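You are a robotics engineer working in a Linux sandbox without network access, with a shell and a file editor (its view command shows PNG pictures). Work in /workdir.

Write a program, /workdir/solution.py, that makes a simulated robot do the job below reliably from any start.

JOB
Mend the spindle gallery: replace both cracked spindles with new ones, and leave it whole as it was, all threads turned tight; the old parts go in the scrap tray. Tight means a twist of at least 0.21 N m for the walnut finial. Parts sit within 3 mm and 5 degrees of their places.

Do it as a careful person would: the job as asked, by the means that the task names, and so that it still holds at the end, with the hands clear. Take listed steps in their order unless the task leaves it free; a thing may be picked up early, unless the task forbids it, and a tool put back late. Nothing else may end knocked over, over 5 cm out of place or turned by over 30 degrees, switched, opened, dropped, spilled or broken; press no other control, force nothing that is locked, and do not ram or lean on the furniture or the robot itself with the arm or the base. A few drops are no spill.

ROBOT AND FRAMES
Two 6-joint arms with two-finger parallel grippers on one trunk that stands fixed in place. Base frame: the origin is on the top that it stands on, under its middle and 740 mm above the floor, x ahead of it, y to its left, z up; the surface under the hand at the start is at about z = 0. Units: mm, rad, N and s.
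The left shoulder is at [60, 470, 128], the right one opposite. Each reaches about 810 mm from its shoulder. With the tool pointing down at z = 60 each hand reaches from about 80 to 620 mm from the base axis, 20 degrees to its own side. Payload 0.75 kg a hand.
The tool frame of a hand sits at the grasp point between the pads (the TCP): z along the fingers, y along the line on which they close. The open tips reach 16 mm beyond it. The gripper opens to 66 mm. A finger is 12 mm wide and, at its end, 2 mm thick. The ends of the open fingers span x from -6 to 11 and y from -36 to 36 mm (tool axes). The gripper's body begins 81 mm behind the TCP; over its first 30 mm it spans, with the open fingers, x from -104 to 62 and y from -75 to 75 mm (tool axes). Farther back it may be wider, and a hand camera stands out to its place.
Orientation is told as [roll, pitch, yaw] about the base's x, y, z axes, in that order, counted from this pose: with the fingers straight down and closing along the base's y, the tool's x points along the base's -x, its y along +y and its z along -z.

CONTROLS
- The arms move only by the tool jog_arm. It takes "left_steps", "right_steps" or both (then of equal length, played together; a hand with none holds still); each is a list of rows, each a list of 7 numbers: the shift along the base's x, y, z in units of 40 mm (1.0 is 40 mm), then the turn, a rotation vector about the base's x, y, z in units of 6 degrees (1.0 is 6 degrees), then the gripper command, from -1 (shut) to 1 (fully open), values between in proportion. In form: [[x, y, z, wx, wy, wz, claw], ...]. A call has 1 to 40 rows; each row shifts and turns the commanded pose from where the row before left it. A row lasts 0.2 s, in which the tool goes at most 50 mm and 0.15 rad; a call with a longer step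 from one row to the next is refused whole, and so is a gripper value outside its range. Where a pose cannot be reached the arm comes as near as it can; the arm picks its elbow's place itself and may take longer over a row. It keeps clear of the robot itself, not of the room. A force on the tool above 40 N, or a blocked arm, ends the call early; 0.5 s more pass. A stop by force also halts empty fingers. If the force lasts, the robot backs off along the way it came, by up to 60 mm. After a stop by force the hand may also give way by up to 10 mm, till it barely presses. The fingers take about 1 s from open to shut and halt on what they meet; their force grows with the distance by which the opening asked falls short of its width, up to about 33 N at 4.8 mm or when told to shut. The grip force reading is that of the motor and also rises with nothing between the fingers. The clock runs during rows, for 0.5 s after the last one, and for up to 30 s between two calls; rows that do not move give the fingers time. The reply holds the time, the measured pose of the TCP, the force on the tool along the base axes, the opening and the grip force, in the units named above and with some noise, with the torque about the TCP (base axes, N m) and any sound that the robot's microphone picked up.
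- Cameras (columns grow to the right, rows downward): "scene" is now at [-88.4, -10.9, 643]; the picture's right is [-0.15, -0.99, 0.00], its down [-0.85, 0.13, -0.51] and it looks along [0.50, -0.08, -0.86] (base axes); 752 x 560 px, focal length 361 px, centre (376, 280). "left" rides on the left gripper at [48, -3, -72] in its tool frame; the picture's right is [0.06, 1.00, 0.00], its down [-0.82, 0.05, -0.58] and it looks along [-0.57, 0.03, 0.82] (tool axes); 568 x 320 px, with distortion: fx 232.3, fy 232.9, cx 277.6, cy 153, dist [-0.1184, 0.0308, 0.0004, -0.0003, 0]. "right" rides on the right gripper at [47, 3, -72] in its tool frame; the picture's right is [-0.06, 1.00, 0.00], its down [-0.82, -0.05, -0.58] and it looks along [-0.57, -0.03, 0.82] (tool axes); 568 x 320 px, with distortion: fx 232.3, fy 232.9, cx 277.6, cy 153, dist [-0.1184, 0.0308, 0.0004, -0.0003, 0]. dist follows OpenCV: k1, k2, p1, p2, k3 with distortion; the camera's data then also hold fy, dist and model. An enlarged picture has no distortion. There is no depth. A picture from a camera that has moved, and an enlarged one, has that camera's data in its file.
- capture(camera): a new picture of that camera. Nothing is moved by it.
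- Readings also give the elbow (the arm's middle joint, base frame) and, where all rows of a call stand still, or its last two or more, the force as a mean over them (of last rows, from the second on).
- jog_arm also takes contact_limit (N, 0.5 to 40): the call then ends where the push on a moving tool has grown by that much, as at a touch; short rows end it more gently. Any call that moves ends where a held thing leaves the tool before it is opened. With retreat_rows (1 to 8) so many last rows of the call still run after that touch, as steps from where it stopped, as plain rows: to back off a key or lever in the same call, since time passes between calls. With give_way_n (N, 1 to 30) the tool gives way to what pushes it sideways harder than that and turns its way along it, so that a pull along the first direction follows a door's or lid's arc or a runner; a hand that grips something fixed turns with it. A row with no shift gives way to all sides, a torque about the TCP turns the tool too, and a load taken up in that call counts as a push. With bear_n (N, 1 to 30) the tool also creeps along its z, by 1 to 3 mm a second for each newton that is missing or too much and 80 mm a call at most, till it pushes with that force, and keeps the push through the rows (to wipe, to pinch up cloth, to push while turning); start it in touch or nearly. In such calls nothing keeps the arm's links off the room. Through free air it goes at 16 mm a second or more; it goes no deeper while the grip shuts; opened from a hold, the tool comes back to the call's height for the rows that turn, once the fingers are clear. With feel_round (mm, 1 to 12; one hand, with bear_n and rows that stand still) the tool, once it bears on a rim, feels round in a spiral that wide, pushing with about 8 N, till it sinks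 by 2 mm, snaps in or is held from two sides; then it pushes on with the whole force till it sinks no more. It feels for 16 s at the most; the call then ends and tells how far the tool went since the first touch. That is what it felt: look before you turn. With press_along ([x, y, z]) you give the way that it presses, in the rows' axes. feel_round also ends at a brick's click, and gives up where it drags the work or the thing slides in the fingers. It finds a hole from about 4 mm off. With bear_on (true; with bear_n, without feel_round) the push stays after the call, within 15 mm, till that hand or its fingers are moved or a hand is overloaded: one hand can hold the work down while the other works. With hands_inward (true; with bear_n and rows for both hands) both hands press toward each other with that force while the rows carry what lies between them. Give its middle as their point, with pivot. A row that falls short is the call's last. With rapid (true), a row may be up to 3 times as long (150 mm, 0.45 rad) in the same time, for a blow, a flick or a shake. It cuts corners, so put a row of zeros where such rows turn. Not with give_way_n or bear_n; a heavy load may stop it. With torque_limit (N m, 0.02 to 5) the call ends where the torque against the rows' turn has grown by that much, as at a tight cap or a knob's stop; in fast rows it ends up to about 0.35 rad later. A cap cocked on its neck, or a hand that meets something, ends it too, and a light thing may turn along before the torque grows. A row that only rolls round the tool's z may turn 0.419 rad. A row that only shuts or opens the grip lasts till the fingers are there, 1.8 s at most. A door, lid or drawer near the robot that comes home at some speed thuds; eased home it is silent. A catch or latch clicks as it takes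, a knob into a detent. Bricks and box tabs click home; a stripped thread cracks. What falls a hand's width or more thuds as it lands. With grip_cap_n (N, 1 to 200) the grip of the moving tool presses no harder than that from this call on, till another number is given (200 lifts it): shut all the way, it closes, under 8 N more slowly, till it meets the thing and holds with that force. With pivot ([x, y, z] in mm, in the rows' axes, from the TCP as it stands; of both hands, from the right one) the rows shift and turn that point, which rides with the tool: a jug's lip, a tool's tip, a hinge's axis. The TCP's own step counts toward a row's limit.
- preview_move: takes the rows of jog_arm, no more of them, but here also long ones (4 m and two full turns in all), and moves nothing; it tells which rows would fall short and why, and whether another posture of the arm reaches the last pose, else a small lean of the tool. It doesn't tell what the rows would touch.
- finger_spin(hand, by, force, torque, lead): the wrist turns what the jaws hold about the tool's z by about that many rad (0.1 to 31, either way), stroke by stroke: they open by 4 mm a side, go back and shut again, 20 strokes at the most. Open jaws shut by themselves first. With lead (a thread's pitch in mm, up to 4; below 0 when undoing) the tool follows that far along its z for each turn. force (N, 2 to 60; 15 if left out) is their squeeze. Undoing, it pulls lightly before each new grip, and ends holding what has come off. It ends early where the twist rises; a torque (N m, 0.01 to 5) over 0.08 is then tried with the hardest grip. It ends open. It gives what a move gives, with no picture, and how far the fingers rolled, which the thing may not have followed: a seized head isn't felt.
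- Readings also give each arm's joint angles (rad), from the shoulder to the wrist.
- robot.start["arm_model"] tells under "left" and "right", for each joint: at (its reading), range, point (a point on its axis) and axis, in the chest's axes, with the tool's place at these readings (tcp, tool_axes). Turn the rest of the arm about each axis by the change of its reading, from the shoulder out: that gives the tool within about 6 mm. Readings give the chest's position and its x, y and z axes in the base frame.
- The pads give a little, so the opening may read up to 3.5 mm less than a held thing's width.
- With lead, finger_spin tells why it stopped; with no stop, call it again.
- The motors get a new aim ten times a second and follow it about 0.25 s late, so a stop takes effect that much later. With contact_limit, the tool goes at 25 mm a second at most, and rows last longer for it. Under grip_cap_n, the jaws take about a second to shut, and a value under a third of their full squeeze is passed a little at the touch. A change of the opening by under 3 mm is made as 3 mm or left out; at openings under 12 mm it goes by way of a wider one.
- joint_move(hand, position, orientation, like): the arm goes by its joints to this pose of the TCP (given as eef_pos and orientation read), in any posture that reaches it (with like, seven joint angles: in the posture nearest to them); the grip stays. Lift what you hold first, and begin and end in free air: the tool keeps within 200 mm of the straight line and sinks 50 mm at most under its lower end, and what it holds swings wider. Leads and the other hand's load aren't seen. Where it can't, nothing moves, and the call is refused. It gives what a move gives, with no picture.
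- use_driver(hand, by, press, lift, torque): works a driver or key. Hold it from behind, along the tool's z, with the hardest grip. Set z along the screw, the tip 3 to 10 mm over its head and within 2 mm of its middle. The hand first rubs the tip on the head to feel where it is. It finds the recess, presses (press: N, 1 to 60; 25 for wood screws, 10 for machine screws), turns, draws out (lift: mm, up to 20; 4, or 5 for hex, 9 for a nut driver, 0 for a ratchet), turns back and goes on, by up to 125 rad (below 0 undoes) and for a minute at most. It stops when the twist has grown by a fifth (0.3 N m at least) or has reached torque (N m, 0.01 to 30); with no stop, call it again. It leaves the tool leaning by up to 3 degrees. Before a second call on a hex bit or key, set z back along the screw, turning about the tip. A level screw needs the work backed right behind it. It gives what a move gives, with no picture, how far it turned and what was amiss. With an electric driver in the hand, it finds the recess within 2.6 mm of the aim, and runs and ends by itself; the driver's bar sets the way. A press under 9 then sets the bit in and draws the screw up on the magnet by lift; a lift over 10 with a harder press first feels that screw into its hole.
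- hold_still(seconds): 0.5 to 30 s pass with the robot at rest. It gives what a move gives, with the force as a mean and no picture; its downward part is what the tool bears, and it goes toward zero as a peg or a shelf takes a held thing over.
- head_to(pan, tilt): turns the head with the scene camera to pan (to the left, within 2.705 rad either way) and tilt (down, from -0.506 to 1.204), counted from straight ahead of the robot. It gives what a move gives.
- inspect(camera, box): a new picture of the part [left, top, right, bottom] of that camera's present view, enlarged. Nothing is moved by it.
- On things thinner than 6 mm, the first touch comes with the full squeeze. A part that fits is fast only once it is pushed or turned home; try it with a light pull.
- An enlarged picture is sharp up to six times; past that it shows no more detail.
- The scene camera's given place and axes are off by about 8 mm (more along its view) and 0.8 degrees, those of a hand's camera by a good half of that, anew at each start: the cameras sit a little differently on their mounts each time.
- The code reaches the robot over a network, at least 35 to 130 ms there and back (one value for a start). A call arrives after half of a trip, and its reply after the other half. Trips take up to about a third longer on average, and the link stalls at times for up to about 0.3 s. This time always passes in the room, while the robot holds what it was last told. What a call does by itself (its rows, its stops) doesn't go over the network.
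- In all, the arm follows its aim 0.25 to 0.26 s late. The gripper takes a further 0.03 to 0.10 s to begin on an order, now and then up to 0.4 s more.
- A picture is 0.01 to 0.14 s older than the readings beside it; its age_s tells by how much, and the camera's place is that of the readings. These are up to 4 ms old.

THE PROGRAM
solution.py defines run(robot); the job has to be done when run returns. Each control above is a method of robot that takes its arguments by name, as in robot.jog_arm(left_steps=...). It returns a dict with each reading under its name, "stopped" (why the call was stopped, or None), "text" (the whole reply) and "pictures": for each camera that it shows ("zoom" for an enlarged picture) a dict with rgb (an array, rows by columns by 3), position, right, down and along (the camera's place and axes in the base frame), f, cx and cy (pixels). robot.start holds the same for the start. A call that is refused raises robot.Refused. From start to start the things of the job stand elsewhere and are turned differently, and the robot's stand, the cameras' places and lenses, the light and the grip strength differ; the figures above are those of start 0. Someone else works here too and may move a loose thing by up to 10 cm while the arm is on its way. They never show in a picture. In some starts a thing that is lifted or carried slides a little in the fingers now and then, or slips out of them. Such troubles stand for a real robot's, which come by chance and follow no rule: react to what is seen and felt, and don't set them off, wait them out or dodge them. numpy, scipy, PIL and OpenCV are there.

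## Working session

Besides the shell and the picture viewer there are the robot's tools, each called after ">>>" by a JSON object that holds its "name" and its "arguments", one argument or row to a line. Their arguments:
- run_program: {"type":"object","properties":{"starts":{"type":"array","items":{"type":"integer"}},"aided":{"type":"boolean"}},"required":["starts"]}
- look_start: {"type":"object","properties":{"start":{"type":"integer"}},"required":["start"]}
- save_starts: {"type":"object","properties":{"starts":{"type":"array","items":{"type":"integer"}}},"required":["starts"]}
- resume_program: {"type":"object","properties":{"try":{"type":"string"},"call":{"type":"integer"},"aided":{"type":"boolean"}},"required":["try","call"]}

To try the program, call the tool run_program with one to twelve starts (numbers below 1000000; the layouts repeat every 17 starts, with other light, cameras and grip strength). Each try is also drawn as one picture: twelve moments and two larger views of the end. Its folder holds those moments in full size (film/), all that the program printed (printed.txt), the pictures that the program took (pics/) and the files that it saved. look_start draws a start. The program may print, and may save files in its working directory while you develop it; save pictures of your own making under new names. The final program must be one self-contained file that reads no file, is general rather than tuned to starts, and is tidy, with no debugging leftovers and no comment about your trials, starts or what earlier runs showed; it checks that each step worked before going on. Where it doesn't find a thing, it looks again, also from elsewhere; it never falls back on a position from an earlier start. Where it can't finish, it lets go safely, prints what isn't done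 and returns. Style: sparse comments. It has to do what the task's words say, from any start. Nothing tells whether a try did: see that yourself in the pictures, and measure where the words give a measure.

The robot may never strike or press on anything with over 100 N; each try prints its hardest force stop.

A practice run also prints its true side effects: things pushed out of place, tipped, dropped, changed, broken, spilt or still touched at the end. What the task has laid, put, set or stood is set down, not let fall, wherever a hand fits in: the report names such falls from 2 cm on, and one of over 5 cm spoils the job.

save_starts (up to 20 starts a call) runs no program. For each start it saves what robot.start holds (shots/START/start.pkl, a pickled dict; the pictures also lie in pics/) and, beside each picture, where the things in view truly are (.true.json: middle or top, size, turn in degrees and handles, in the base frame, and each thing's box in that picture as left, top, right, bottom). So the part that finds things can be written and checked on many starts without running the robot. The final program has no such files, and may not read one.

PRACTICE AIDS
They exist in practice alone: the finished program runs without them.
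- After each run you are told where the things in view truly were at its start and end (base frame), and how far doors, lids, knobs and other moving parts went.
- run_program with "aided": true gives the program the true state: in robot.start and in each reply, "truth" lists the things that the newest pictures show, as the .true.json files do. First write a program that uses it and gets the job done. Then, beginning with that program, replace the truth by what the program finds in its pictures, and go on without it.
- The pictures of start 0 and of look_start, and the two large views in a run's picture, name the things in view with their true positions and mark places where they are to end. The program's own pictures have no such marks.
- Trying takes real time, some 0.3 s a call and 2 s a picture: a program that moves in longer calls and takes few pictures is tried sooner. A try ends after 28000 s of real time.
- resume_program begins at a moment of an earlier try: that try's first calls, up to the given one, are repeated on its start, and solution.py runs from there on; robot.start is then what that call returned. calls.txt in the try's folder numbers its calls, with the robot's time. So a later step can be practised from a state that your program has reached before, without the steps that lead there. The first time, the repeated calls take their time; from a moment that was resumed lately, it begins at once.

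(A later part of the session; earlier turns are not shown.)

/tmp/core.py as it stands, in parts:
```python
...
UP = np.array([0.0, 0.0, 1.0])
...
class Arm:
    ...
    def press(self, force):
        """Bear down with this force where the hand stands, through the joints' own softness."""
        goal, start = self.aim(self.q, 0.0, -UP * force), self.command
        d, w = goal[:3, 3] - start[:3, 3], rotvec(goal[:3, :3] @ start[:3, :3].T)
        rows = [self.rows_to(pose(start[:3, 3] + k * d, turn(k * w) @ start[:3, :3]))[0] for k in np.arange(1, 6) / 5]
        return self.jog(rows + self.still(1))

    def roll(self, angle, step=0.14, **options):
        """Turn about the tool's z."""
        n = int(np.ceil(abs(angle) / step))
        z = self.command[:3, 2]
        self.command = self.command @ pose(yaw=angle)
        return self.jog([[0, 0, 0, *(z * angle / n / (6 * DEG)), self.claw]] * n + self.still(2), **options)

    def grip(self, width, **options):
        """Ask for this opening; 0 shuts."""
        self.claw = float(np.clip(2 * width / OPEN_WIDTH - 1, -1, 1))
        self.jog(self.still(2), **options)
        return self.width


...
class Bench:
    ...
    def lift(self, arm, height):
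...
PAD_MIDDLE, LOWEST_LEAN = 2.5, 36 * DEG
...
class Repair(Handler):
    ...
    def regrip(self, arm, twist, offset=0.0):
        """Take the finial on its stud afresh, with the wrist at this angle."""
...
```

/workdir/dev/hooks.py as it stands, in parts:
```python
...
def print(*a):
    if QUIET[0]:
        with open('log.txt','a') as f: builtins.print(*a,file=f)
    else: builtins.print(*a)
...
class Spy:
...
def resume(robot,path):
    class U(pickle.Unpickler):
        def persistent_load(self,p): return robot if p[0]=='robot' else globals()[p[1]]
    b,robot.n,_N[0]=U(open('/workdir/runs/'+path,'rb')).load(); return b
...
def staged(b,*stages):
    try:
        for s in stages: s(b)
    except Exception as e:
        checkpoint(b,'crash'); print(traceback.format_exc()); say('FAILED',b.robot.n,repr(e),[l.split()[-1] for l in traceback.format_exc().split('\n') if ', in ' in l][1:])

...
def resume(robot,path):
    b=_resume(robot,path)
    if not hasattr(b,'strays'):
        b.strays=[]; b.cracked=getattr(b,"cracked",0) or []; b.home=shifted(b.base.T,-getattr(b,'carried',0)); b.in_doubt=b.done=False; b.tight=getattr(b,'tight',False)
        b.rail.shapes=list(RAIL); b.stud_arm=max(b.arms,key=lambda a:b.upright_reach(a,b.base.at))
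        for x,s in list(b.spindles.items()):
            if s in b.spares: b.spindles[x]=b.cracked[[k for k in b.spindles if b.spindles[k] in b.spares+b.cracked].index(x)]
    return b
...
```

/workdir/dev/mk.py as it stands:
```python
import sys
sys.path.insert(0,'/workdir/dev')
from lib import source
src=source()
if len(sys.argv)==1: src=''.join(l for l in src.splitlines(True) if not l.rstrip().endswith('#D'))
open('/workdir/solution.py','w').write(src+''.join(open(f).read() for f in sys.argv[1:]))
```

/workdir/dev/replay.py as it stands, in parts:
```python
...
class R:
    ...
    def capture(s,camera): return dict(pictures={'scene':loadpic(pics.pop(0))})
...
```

```bash
cd /workdir && for d in runs/058_*; do echo "$d: $(grep -c 'agree [49]' $d/log.txt) wide; $(grep 'TROUBLE\|LOST\|located\|pick ' $d/log.txt | cut -c1-110 | tr '\n' ';')"; done; cat runs/058_start3017/printed.txt; grep "STEP" runs/058_start3017/log.txt | tr '\n' ' '; grep "STEP" runs/058_start3018/log.txt | tr '\n' ' '
```

```text
runs/058_start3005: 0 wide;    pick left finial [ 0.   0.  22.5] [ 0.  0. -1.] lean 0;
runs/058_start3012: 2 wide;    pick left finial [ 0.   0.  22.5] [ 0.  0. -1.] lean 0;
runs/058_start3017: 3 wide;    pick left finial [ 0.   0.  22.5] [ 0.  0. -1.] lean 0;
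runs/058_start3018: 2 wide;    pick right finial [ 0.   0.  22.5] [ 0.  0. -1.] lean 0;
runs/058_start3019: 10 wide;    pick right finial [ 0.   0.  22.5] [ 0.  0. -1.] lean 0;
runs/058_start3020: 3 wide;    pick right finial [ 0.   0.  22.5] [ 0.  0. -1.] lean 0;
runs/058_start3021: 2 wide;    pick left finial [ 0.   0.  22.5] [ 0.  0. -1.] lean 0;
runs/058_start3022: 5 wide;    pick left finial [ 0.   0.  22.5] [ 0.  0. -1.] lean 0;
runs/058_start3023: 2 wide;    pick left finial [ 0.   0.  22.5] [ 0.  0. -1.] lean 0;
runs/058_start3024: 0 wide;    pick left finial [ 0.   0.  22.5] [ 0.  0. -1.] lean 0;
runs/058_start3025: 0 wide;    pick left finial [ 0.   0.  22.5] [ 0.  0. -1.] lean 0;
runs/058_start3026: 2 wide;    pick right finial [ 0.   0.  22.5] [ 0.  0. -1.] lean 0;
STEP take_stock 0 STEP survey 5 STEP unscrew 10 STEP set_finial_aside 102 STEP take_rail 116 STEP put_aside 131 STEP find_cracked 146 STEP pull 148 STEP pass_on 172 STEP scrap 186 STEP pull 195 STEP pass_on 212 STEP scrap 227 STEP take_spare 237 STEP insert 247 STEP take_spare 284 STEP insert 296 STEP take_rail 321 STEP seat_rail 331 STEP pick_up 361 STEP start_thread 371 STEP screw_down 394 STEP check_result 487 STEP take_stock 0 STEP survey 5 STEP unscrew 10 STEP set_finial_aside 102 STEP take_rail 117 STEP put_aside 131 STEP find_cracked 145 STEP pull 147 STEP pass_on 167 STEP scrap 181 STEP pull 190 STEP pass_on 201 STEP scrap 216 STEP take_spare 225 STEP insert 235 STEP take_spare 261 STEP insert 271 STEP take_rail 349 STEP seat_rail 362 STEP pick_up 407 STEP start_thread 417 STEP screw_down 437 STEP check_result 520 
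```

```bash
cd /workdir && ls runs/054_start3017/ck*take_rail* runs/054_start3018/ck*take_rail* runs/053_start3005/ck*take_rail*; cat > dev/res.py <<'E'
_say=say
def say(*a):
    if a[0] in('TROUBLE','GIVING UP','FAILED','LOST'): builtins.print(' '.join(str(x) for x in a)[:110])
    print(*a)
def run(robot):
    robot=Spy(robot); b=resume(robot,'@@')
    staged(b,Repair.work)
E
cat > dev/mkres.sh <<'E'
#!/bin/bash
sed "s#@@#$1#" /workdir/dev/res.py > /tmp/res.py && cd /workdir && python3 dev/mk.py dev/hooks.py /tmp/res.py
E
chmod +x dev/mkres.sh; dev/mkres.sh 054_start3017/ck_326_take_rail.pkl
```

```text
runs/053_start3005/ck_106_take_rail.pkl
runs/053_start3005/ck_297_take_rail.pkl
runs/054_start3017/ck_119_take_rail.pkl
runs/054_start3017/ck_326_take_rail.pkl
runs/054_start3018/ck_106_take_rail.pkl
runs/054_start3018/ck_1126_take_rail.pkl
runs/054_start3018/ck_327_take_rail.pkl
```

>>> {"name": "resume_program", "arguments": {
  "try": "054_start3017",
  "call": 326
}}

```text
start 3017: the program ran to its end; ended at 1068 s after 166 calls; force stops 0; side effects: none; picture: runs/059_start3017/film.png
truly, at the start (base frame, mm): oak rail base middle [305.0, 18.0, 77.0], turned -107.0 degrees; oak spindle middle [343.0, 138.0, 78.0], turned -107.0 degrees; oak spindle middle [337.0, 361.0, 70.0], turned -122.0 degrees; oak spindle middle [318.0, 58.0, 78.0], turned -107.0 degrees; oak spindle middle [311.0, 318.0, 70.0], turned -122.0 degrees; oak spindle middle [280.0, -62.0, 78.0], turned -107.0 degrees; oak spindle middle [268.0, -102.0, 78.0], turned -107.0 degrees; oak handrail middle [305.0, 18.0, 135.0], turned -107.0 degrees; walnut finial middle [305.0, 18.0, 161.0], turned -107.0 degrees; cracked spindle middle [330.0, 98.0, 78.0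], turned -107.0 degrees; cracked spindle middle [293.0, -22.0, 78.0], turned -107.0 degrees; scrap tray top [317.0, -309.0, 4.0], turned -116.0 degrees; spindle holder middle [382.0, 303.0, 11.0], turned -122.0 degrees; scrap tray middle [317.0, -309.0, 15.0], turned -116.0 degrees; leaflet middle [626.0, -54.0, 133.0], turned -89.0 degrees
truly, at the end (base frame, mm): oak rail base middle [293.0, 40.0, 77.0], turned -115.0 degrees; oak spindle middle [347.0, 154.0, 78.0], turned -115.0 degrees; oak spindle middle [275.0, 2.0, 78.0], turned -176.0 degrees; oak spindle middle [311.0, 78.0, 78.0], turned -115.0 degrees; oak spindle middle [329.0, 116.0, 78.0], turned -165.0 degrees; oak spindle middle [257.0, -36.0, 78.0], turned -115.0 degrees; oak spindle middle [239.0, -74.0, 78.0], turned -115.0 degrees; oak handrail middle [293.0, 40.0, 135.0], turned -115.0 degrees; walnut finial middle [293.0, 40.0, 161.0], turned -170.0 degrees; cracked spindle middle [331.0, -284.0, 13.0], turned 64.0 degrees; cracked spindle middle [307.0, -332.0, 13.0], turned 64.0 degrees; scrap tray top [317.0, -309.0, 4.0], turned -116.0 degrees; walnut brace middle [295.0, 575.0, 18.0], turned -90.0 degrees; walnut brace middle [333.0, 575.0, 18.0], turned -90.0 degrees; scrap tray middle [317.0, -309.0, 15.0], turned -116.0 degrees; walnut brace middle [257.0, 575.0, 18.0], turned -90.0 degrees
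TROUBLE 331 take_rail the handrail is not where it was
```

```bash
cd /workdir && grep "STEP\|located\|pick\|examined" runs/059_start3017/log.txt | cut -c1-150 | head; dev/mkres.sh 054_start3018/ck_327_take_rail.pkl
```

```text
STEP take_rail 326
STEP take_stock 331
   located handrail [179.93 110.08   0.  ] [188.24 165.11   0.82] -100 -99
   examined handrail True [188.6  165.24   9.16] [-0.01 -0.    1.  ] [-0.15 -0.99 -0.  ]
STEP pick_up 342
CHECKPOINT 342_pick_up call 342
   pick left handrail [ 2.5  0.  20. ] [ 0.  0. -1.] lean 0
STEP seat_rail 353
STEP pick_up 388
CHECKPOINT 388_pick_up call 388
```

>>> {"name": "resume_program", "arguments": {
  "try": "054_start3018",
  "call": 327
}}

```text
start 3018: the program ran to its end; ended at 1091 s after 180 calls; force stops 0; side effects: none; picture: runs/060_start3018/film.png
truly, at the start (base frame, mm): oak rail base middle [322.0, -38.0, 77.0], turned -50.0 degrees; oak spindle middle [241.0, 59.0, 78.0], turned -50.0 degrees; oak spindle middle [242.0, 259.0, 70.0], turned -107.0 degrees; oak spindle middle [295.0, -5.0, 78.0], turned -50.0 degrees; oak spindle middle [227.0, 212.0, 70.0], turned -107.0 degrees; oak spindle middle [376.0, -102.0, 78.0], turned -50.0 degrees; oak spindle middle [402.0, -135.0, 78.0], turned -50.0 degrees; oak handrail middle [322.0, -38.0, 135.0], turned -50.0 degrees; walnut finial middle [322.0, -38.0, 161.0], turned -50.0 degrees; cracked spindle middle [268.0, 27.0, 78.0], turned -50.0 degrees; cracked spindle middle [349.0, -70.0, 78.0], turned -50.0 degrees; scrap tray top [218.0, -316.0, 4.0], turned -123.0 degrees; spindle holder middle [300.0, 215.0, 11.0], turned -107.0 degrees; scrap tray middle [218.0, -316.0, 15.0], turned -123.0 degrees; leaflet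 middle [612.0, -28.0, 133.0], turned -95.0 degrees
truly, at the end (base frame, mm): oak rail base middle [312.0, -35.0, 77.0], turned -52.0 degrees; oak spindle middle [235.0, 65.0, 78.0], turned -52.0 degrees; oak spindle middle [338.0, -68.0, 78.0], turned -89.0 degrees; oak spindle middle [286.0, -1.0, 78.0], turned -52.0 degrees; oak spindle middle [261.0, 32.0, 78.0], turned -117.0 degrees; oak spindle middle [364.0, -101.0, 78.0], turned -52.0 degrees; oak spindle middle [390.0, -134.0, 78.0], turned -52.0 degrees; oak handrail middle [312.0, -35.0, 135.0], turned -52.0 degrees; walnut finial middle [312.0, -35.0, 161.0], turned -155.0 degrees; cracked spindle middle [227.0, -298.0, 13.0], turned -123.0 degrees; cracked spindle middle [202.0, -330.0, 13.0], turned 57.0 degrees; scrap tray top [218.0, -316.0, 4.0], turned -123.0 degrees; walnut brace middle [333.0, 475.0, 18.0], turned -90.0 degrees; walnut brace middle [295.0, 475.0, 18.0], turned -90.0 degrees; walnut brace middle [371.0, 475.0, 18.0], turned -90.0 degrees; walnut brace middle [257.0, 475.0, 18.0], turned -90.0 degrees
TROUBLE 333 take_rail the handrail is not where it was
```

```bash
cd /workdir && grep "STEP\|located\|pick\|examined" runs/060_start3018/log.txt | cut -c1-150 | head; dev/mkres.sh 053_start3005/ck_297_take_rail.pkl
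```

```text
STEP take_rail 327
STEP take_stock 333
   located handrail [ 420.55 -360.72    0.  ] [ 408.64 -448.48   -0.07] 91 90
   examined handrail True [ 408.95 -448.49    8.62] [-0.01  0.    1.  ] [-0.01  1.   -0.  ]
STEP pick_up 344
CHECKPOINT 344_pick_up call 344
   pick right handrail [ 2.5  0.  20. ] [ 0.  0. -1.] lean 1
STEP seat_rail 354
STEP pick_up 380
CHECKPOINT 380_pick_up call 380
```

>>> {"name": "resume_program", "arguments": {
  "try": "053_start3005",
  "call": 297
}}

```text
start 3005: the program ran to its end; ended at 1081 s after 184 calls; force stops 0; side effects: none; picture: runs/061_start3005/film.png
truly, at the start (base frame, mm): oak rail base middle [236.0, 65.0, 77.0], turned -162.0 degrees; oak spindle middle [356.0, 103.0, 78.0], turned -162.0 degrees; oak spindle middle [319.0, 358.0, 70.0], turned -107.0 degrees; oak spindle middle [276.0, 77.0, 78.0], turned -162.0 degrees; oak spindle middle [305.0, 310.0, 70.0], turned -107.0 degrees; oak spindle middle [116.0, 26.0, 78.0], turned -162.0 degrees; oak handrail middle [236.0, 65.0, 135.0], turned -162.0 degrees; walnut finial middle [236.0, 65.0, 161.0], turned -162.0 degrees; cracked spindle middle [316.0, 90.0, 78.0], turned -162.0 degrees; scrap tray top [268.0, -332.0, 4.0], turned -72.0 degrees; spindle holder middle [378.0, 314.0, 11.0], turned -107.0 degrees; scrap tray middle [268.0, -332.0, 15.0], turned -72.0 degrees; walnut brace middle [295.0, 575.0, 18.0], turned -90.0 degrees; walnut brace middle [333.0, 575.0, 18.0], turned -90.0 degrees; walnut brace middle [257.0, 575.0, 18.0], turned -90.0 degrees; walnut brace middle [371.0, 575.0, 18.0], turned -90.0 degrees
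truly, at the end (base frame, mm): oak rail base middle [230.0, 68.0, 77.0], turned -165.0 degrees; oak spindle middle [352.0, 100.0, 78.0], turned -165.0 degrees; oak spindle middle [190.0, 57.0, 78.0], turned 151.0 degrees; oak spindle middle [271.0, 79.0, 78.0], turned -165.0 degrees; oak spindle middle [311.0, 90.0, 78.0], turned -108.0 degrees; oak spindle middle [149.0, 47.0, 78.0], turned -165.0 degrees; oak spindle middle [109.0, 36.0, 78.0], turned -165.0 degrees; oak handrail middle [230.0, 68.0, 135.0], turned -165.0 degrees; walnut finial middle [230.0, 68.0, 161.0], turned 91.0 degrees; cracked spindle middle [261.0, -314.0, 13.0], turned 108.0 degrees; cracked spindle middle [273.0, -347.0, 13.0], turned 108.0 degrees; scrap tray top [268.0, -332.0, 4.0], turned -72.0 degrees; scrap tray middle [268.0, -332.0, 15.0], turned -72.0 degrees; spindle holder middle [378.0, 314.0, 11.0], turned -107.0 degrees; walnut brace middle [333.0, 575.0, 18.0], turned -90.0 degrees; walnut brace middle [295.0, 575.0, 18.0], turned -90.0 degrees
TROUBLE 302 take_rail the handrail is not where it was
```

```bash
cd /workdir && ls runs/058_start3020/ck*check*; grep "twist" runs/058_start3020/log.txt; cat > dev/t_break.py <<'E'
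def run(robot):
    robot=Spy(robot); b=resume(robot,'058_start3020/CK')
    arm=b.stud_arm
    def tr():
        robot.capture(camera=arm.side)
        return [t['yaw'] for t in robot.truth if 'centre' in t and any(n in t['name'] for n in('base','finial'))]
    out=[]
    for s in (1,-1):
        for k in range(5): arm.roll(s*0.03,0.03); out.append('%.2f'%arm.torque[2])
    builtins.print('free',*out)
    b.regrip(arm,0.0,PAD_MIDDLE); arm.press(10)
    for s,n in((-1,24),(1,40)):
        out=[]
        for k in range(n):
            arm.roll(s*0.025,0.025); out.append('%.2f:%.2f%s'%(arm.twist,arm.torque[2],'' if k%3 else str(tr())))
            if s>0 and arm.torque[2]>0.55: break
        builtins.print(*out)
    arm.grip(60); b.lift(arm,45)
E
ck=$(basename runs/058_start3020/ck*check*); sed -i "s/CK/$ck/" dev/t_break.py; python3 dev/mk.py dev/hooks.py dev/t_break.py
```

```text
runs/058_start3020/ck_410_check_result.pkl
   twist 0.01 [-0.28  0.22  0.23] 32.0
   twist 0.06 [-0.31  0.2   0.24] 32.0
   twist 0.09 [-0.31  0.17  0.29] 32.0
   twist 0.13 [-0.17 -0.06  0.31] 32.0
   twist 0.17 [-0.11  0.13  0.27] 32.0
   twist 0.22 [-0.09  0.1   0.25] 31.7
   twist 0.26 [-0.13  0.14  0.22] 31.7
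   twist 0.29 [ 0.16 -0.17  0.19] 31.7
   twist 0.34 [-0.15  0.12  0.07] 31.4
   twist 0.39 [-0.01  0.08  0.04] 31.4
   twist 0.43 [0.03 0.11 0.19] 31.0
   twist 0.45 [ 0.12 -0.17  0.3 ] 31.0
   twist 0.49 [0.07 0.08 0.37] 31.0
   twist 0.52 [ 0.18 -0.13  0.41] 31.0
```

>>> {"name": "resume_program", "arguments": {
  "try": "058_start3020",
  "call": 410,
  "aided": true
}}

```text
start 3020: the program ran to its end; ended at 1010 s after 110 calls; force stops 0; side effects: none; picture: runs/062_start3020/film.png
truly, at the start (base frame, mm): oak rail base middle [193.0, -35.0, 77.0], turned -110.0 degrees; oak spindle middle [237.0, 83.0, 78.0], turned -110.0 degrees; oak spindle middle [215.0, 290.0, 70.0], turned -54.0 degrees; oak spindle middle [208.0, 4.0, 78.0], turned -110.0 degrees; oak spindle middle [244.0, 249.0, 70.0], turned -54.0 degrees; oak spindle middle [164.0, -114.0, 78.0], turned -110.0 degrees; oak spindle middle [149.0, -153.0, 78.0], turned -110.0 degrees; oak handrail middle [193.0, -35.0, 135.0], turned -110.0 degrees; walnut finial middle [193.0, -35.0, 161.0], turned -110.0 degrees; cracked spindle middle [222.0, 44.0, 78.0], turned -110.0 degrees; cracked spindle middle [178.0, -74.0, 78.0], turned -110.0 degrees; scrap tray top [283.0, -315.0, 4.0], turned -57.0 degrees; leaflet middle [550.0, 91.0, 133.0], turned -99.0 degrees; scrap tray middle [283.0, -315.0, 15.0], turned -57.0 degrees; spindle holder middle [285.0, 310.0, 11.0], turned -54.0 degrees
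truly, at the end (base frame, mm): oak rail base middle [185.0, -52.0, 77.0], turned -112.0 degrees; oak spindle middle [233.0, 65.0, 78.0], turned -112.0 degrees; oak spindle middle [169.0, -91.0, 78.0], turned -125.0 degrees; oak spindle middle [201.0, -13.0, 78.0], turned -112.0 degrees; oak spindle middle [217.0, 26.0, 78.0], turned -76.0 degrees; oak spindle middle [154.0, -130.0, 78.0], turned -112.0 degrees; oak spindle middle [138.0, -169.0, 78.0], turned -112.0 degrees; oak handrail middle [185.0, -52.0, 135.0], turned -112.0 degrees; walnut finial middle [185.0, -52.0, 161.0], turned -137.0 degrees; cracked spindle middle [299.0, -335.0, 13.0], turned 123.0 degrees; cracked spindle middle [270.0, -294.0, 13.0], turned -57.0 degrees; scrap tray top [283.0, -315.0, 4.0], turned -57.0 degrees; spindle holder middle [285.0, 310.0, 11.0], turned -54.0 degrees; walnut brace middle [321.0, 575.0, 18.0], turned -90.0 degrees; walnut brace middle [283.0, 575.0, 18.0], turned -90.0 degrees; scrap tray middle [283.0, -315.0, 15.0], turned -57.0 degrees
free 0.01 0.04 0.02 0.01 0.06 -0.06 0.02 -0.04 -0.01 -0.03
-0.01:-0.11[-112.0, -118.0] -0.03:-0.21 -0.05:-0.29 -0.07:-0.37[-112.0, -117.0] -0.10:-0.36 -0.12:-0.29 -0.16:-0.26[-112.0, -113.0] -0.18:-0.25 -0.20:-0.21 -0.23:-0.20[-112.0, -108.0] -0.26:-0.22 -0.28:-0.19 -0.31:-0.15[-112.0, -104.0] -0.33:-0.16 -0.35:-0.18 -0.39:-0.14[-112.0, -99.0] -0.41:-0.14 -0.43:-0.17 -0.46:-0.15[-112.0, -95.0] -0.49:-0.09 -0.51:-0.10 -0.54:-0.10[-112.0, -90.0] -0.57:-0.07 -0.59:-0.10
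-0.58:0.01[-112.0, -87.0] -0.55:0.01 -0.53:0.02 -0.50:0.08[-112.0, -91.0] -0.49:0.09 -0.46:0.07 -0.43:0.08[-112.0, -95.0] -0.41:0.12 -0.39:0.10 -0.36:0.17[-112.0, -99.0] -0.34:0.12 -0.32:0.14 -0.29:0.13[-112.0, -103.0] -0.27:0.16 -0.24:0.20 -0.21:0.18[-112.0, -107.0] -0.20:0.25 -0.17:0.23 -0.15:0.29[-112.0, -110.0] -0.13:0.25 -0.10:0.28 -0.07:0.31[-112.0, -114.0] -0.05:0.32 -0.02:0.35 -0.01:0.39[-112.0, -117.0] 0.02:0.36 0.05:0.39 0.07:0.34[-112.0, -120.0] 0.10:0.32 0.13:0.33 0.15:0.32[-112.0, -125.0] 0.18:0.30 0.19:0.29 0.22:0.37[-112.0, -129.0] 0.25:0.36 0.26:0.40 0.29:0.43[-112.0, -133.0] 0.31:0.44 0.33:0.52 0.36:0.53[-112.0, -137.0]
```

```bash
cd /workdir && for d in runs/04[289]_* runs/05[348]_*; do x=$(grep -h 'TROUBLE\|LOST\|GIVING\|FAILED' $d/log.txt | cut -c1-90 | head -3 | tr '\n' ';'); [ -n "$x" ] && echo "$d: $x"; done; echo; grep -h "held handrail\|held finial" runs/05[348]_*/log.txt | awk '{ if ($3>3.5) print }' | sort -k3 -n -r | head -20
```

```text
runs/042_start1005: TROUBLE 380 start_thread the gallery is not where it was;FAILED 381 TypeError("can't multiply sequence by non-int of type 'numpy.bool'") ['start_th;
runs/042_start1008: FAILED 7 Trouble('the right hand cannot get above [  5. -40.   0.]') ['work', 'survey', 'a;
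runs/042_start1012: TROUBLE 205 take_spare the spindle is not where it was;TROUBLE 211 take_spare the spindle is not where it was;TROUBLE 217 take_spare the spindle is not where it was;
runs/042_start1016: TROUBLE 275 seat_rail the left hand has lost its load;FAILED 276 Trouble('the left hand has lost its load') ['seat_rail', 'travel', 'swing', 'pl;
runs/048_start2007: TROUBLE 113 take_rail the right arm was stopped on its way: stopped in row 10 (right hand);
runs/048_start2010: TROUBLE 375 start_thread the left hand was stopped: out of reach;FAILED 375 Trouble('the left hand cannot get above [170.  39. 179.]') ['start_thread', 'lo;
runs/048_start2039: TROUBLE 323 take_finial the finial is not where it was;TROUBLE 330 take_finial the finial is not where it was;TROUBLE 337 take_finial the finial is not where it was;
runs/053_start3002: TROUBLE 237 insert the left hand has no room or no reach there;TROUBLE 244 insert the left hand has no room or no reach there;TROUBLE 249 insert the left hand has no room or no reach there;
runs/053_start3003: TROUBLE 344 pick_up the finial is not where it was;
runs/053_start3005: TROUBLE 378 seat_rail the left hand was stopped: out of reach;TROUBLE 385 put_aside the left hand has no room or no reach there;TROUBLE 389 put_aside the left hand has no room or no reach there;
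runs/054_start3012: TROUBLE 348 start_thread the gallery is not where it was;
runs/054_start3017: TROUBLE 434 seat_rail the handrail does not go in;TROUBLE 550 seat_rail the handrail does not go in;TROUBLE 686 seat_rail the handrail does not go in;
runs/054_start3018: TROUBLE 527 seat_rail the gallery is not where it was;TROUBLE 651 seat_rail the handrail does not go in;TROUBLE 760 seat_rail the handrail does not go in;

   held handrail 50.0 [ -0.64  -0.43 -17.18]
   held handrail 24.3 [-9.4  -0.14 -2.49]
   held handrail 24.2 [-9.11 -0.1  -2.34]
   held handrail 24.0 [-8.94 -0.05 -2.18]
   held handrail 23.9 [-8.2   0.01 -2.01]
   held handrail 23.7 [-6.49  0.06 -1.85]
   held handrail 23.6 [-5.11  0.05 -1.73]
   held handrail 23.5 [-4.18  0.01 -1.77]
   held handrail 23.4 [-3.18  0.03 -1.89]
   held handrail 16.4 [11.85 -0.52 -9.86]
   held handrail 13.3 [15.53  0.14 19.94]
   held handrail 10.4 [12.12  0.17 20.12]
   held handrail 9.9 [12.36  0.23 20.26]
   held handrail 9.9 [11.49  0.19 20.2 ]
   held handrail 9.5 [11.49  0.24 20.34]
   held handrail 4.8 [ 9.53  0.2  20.32]
   held handrail 4.7 [12.83  0.09 21.24]
   held handrail 4.7 [12.4   0.07 21.22]
   held handrail 4.6 [ 0.79 -0.23 22.02]
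   held handrail 4.6 [ 0.49 -0.2  21.88]
```

```bash
cd /workdir && python3 dev/mk.py dev/hooks.py dev/all.py; du -sh runs; df -h /workdir | tail -1
```

```text
12G	runs
/dev/vda        252G   14G   68G  17% /
```

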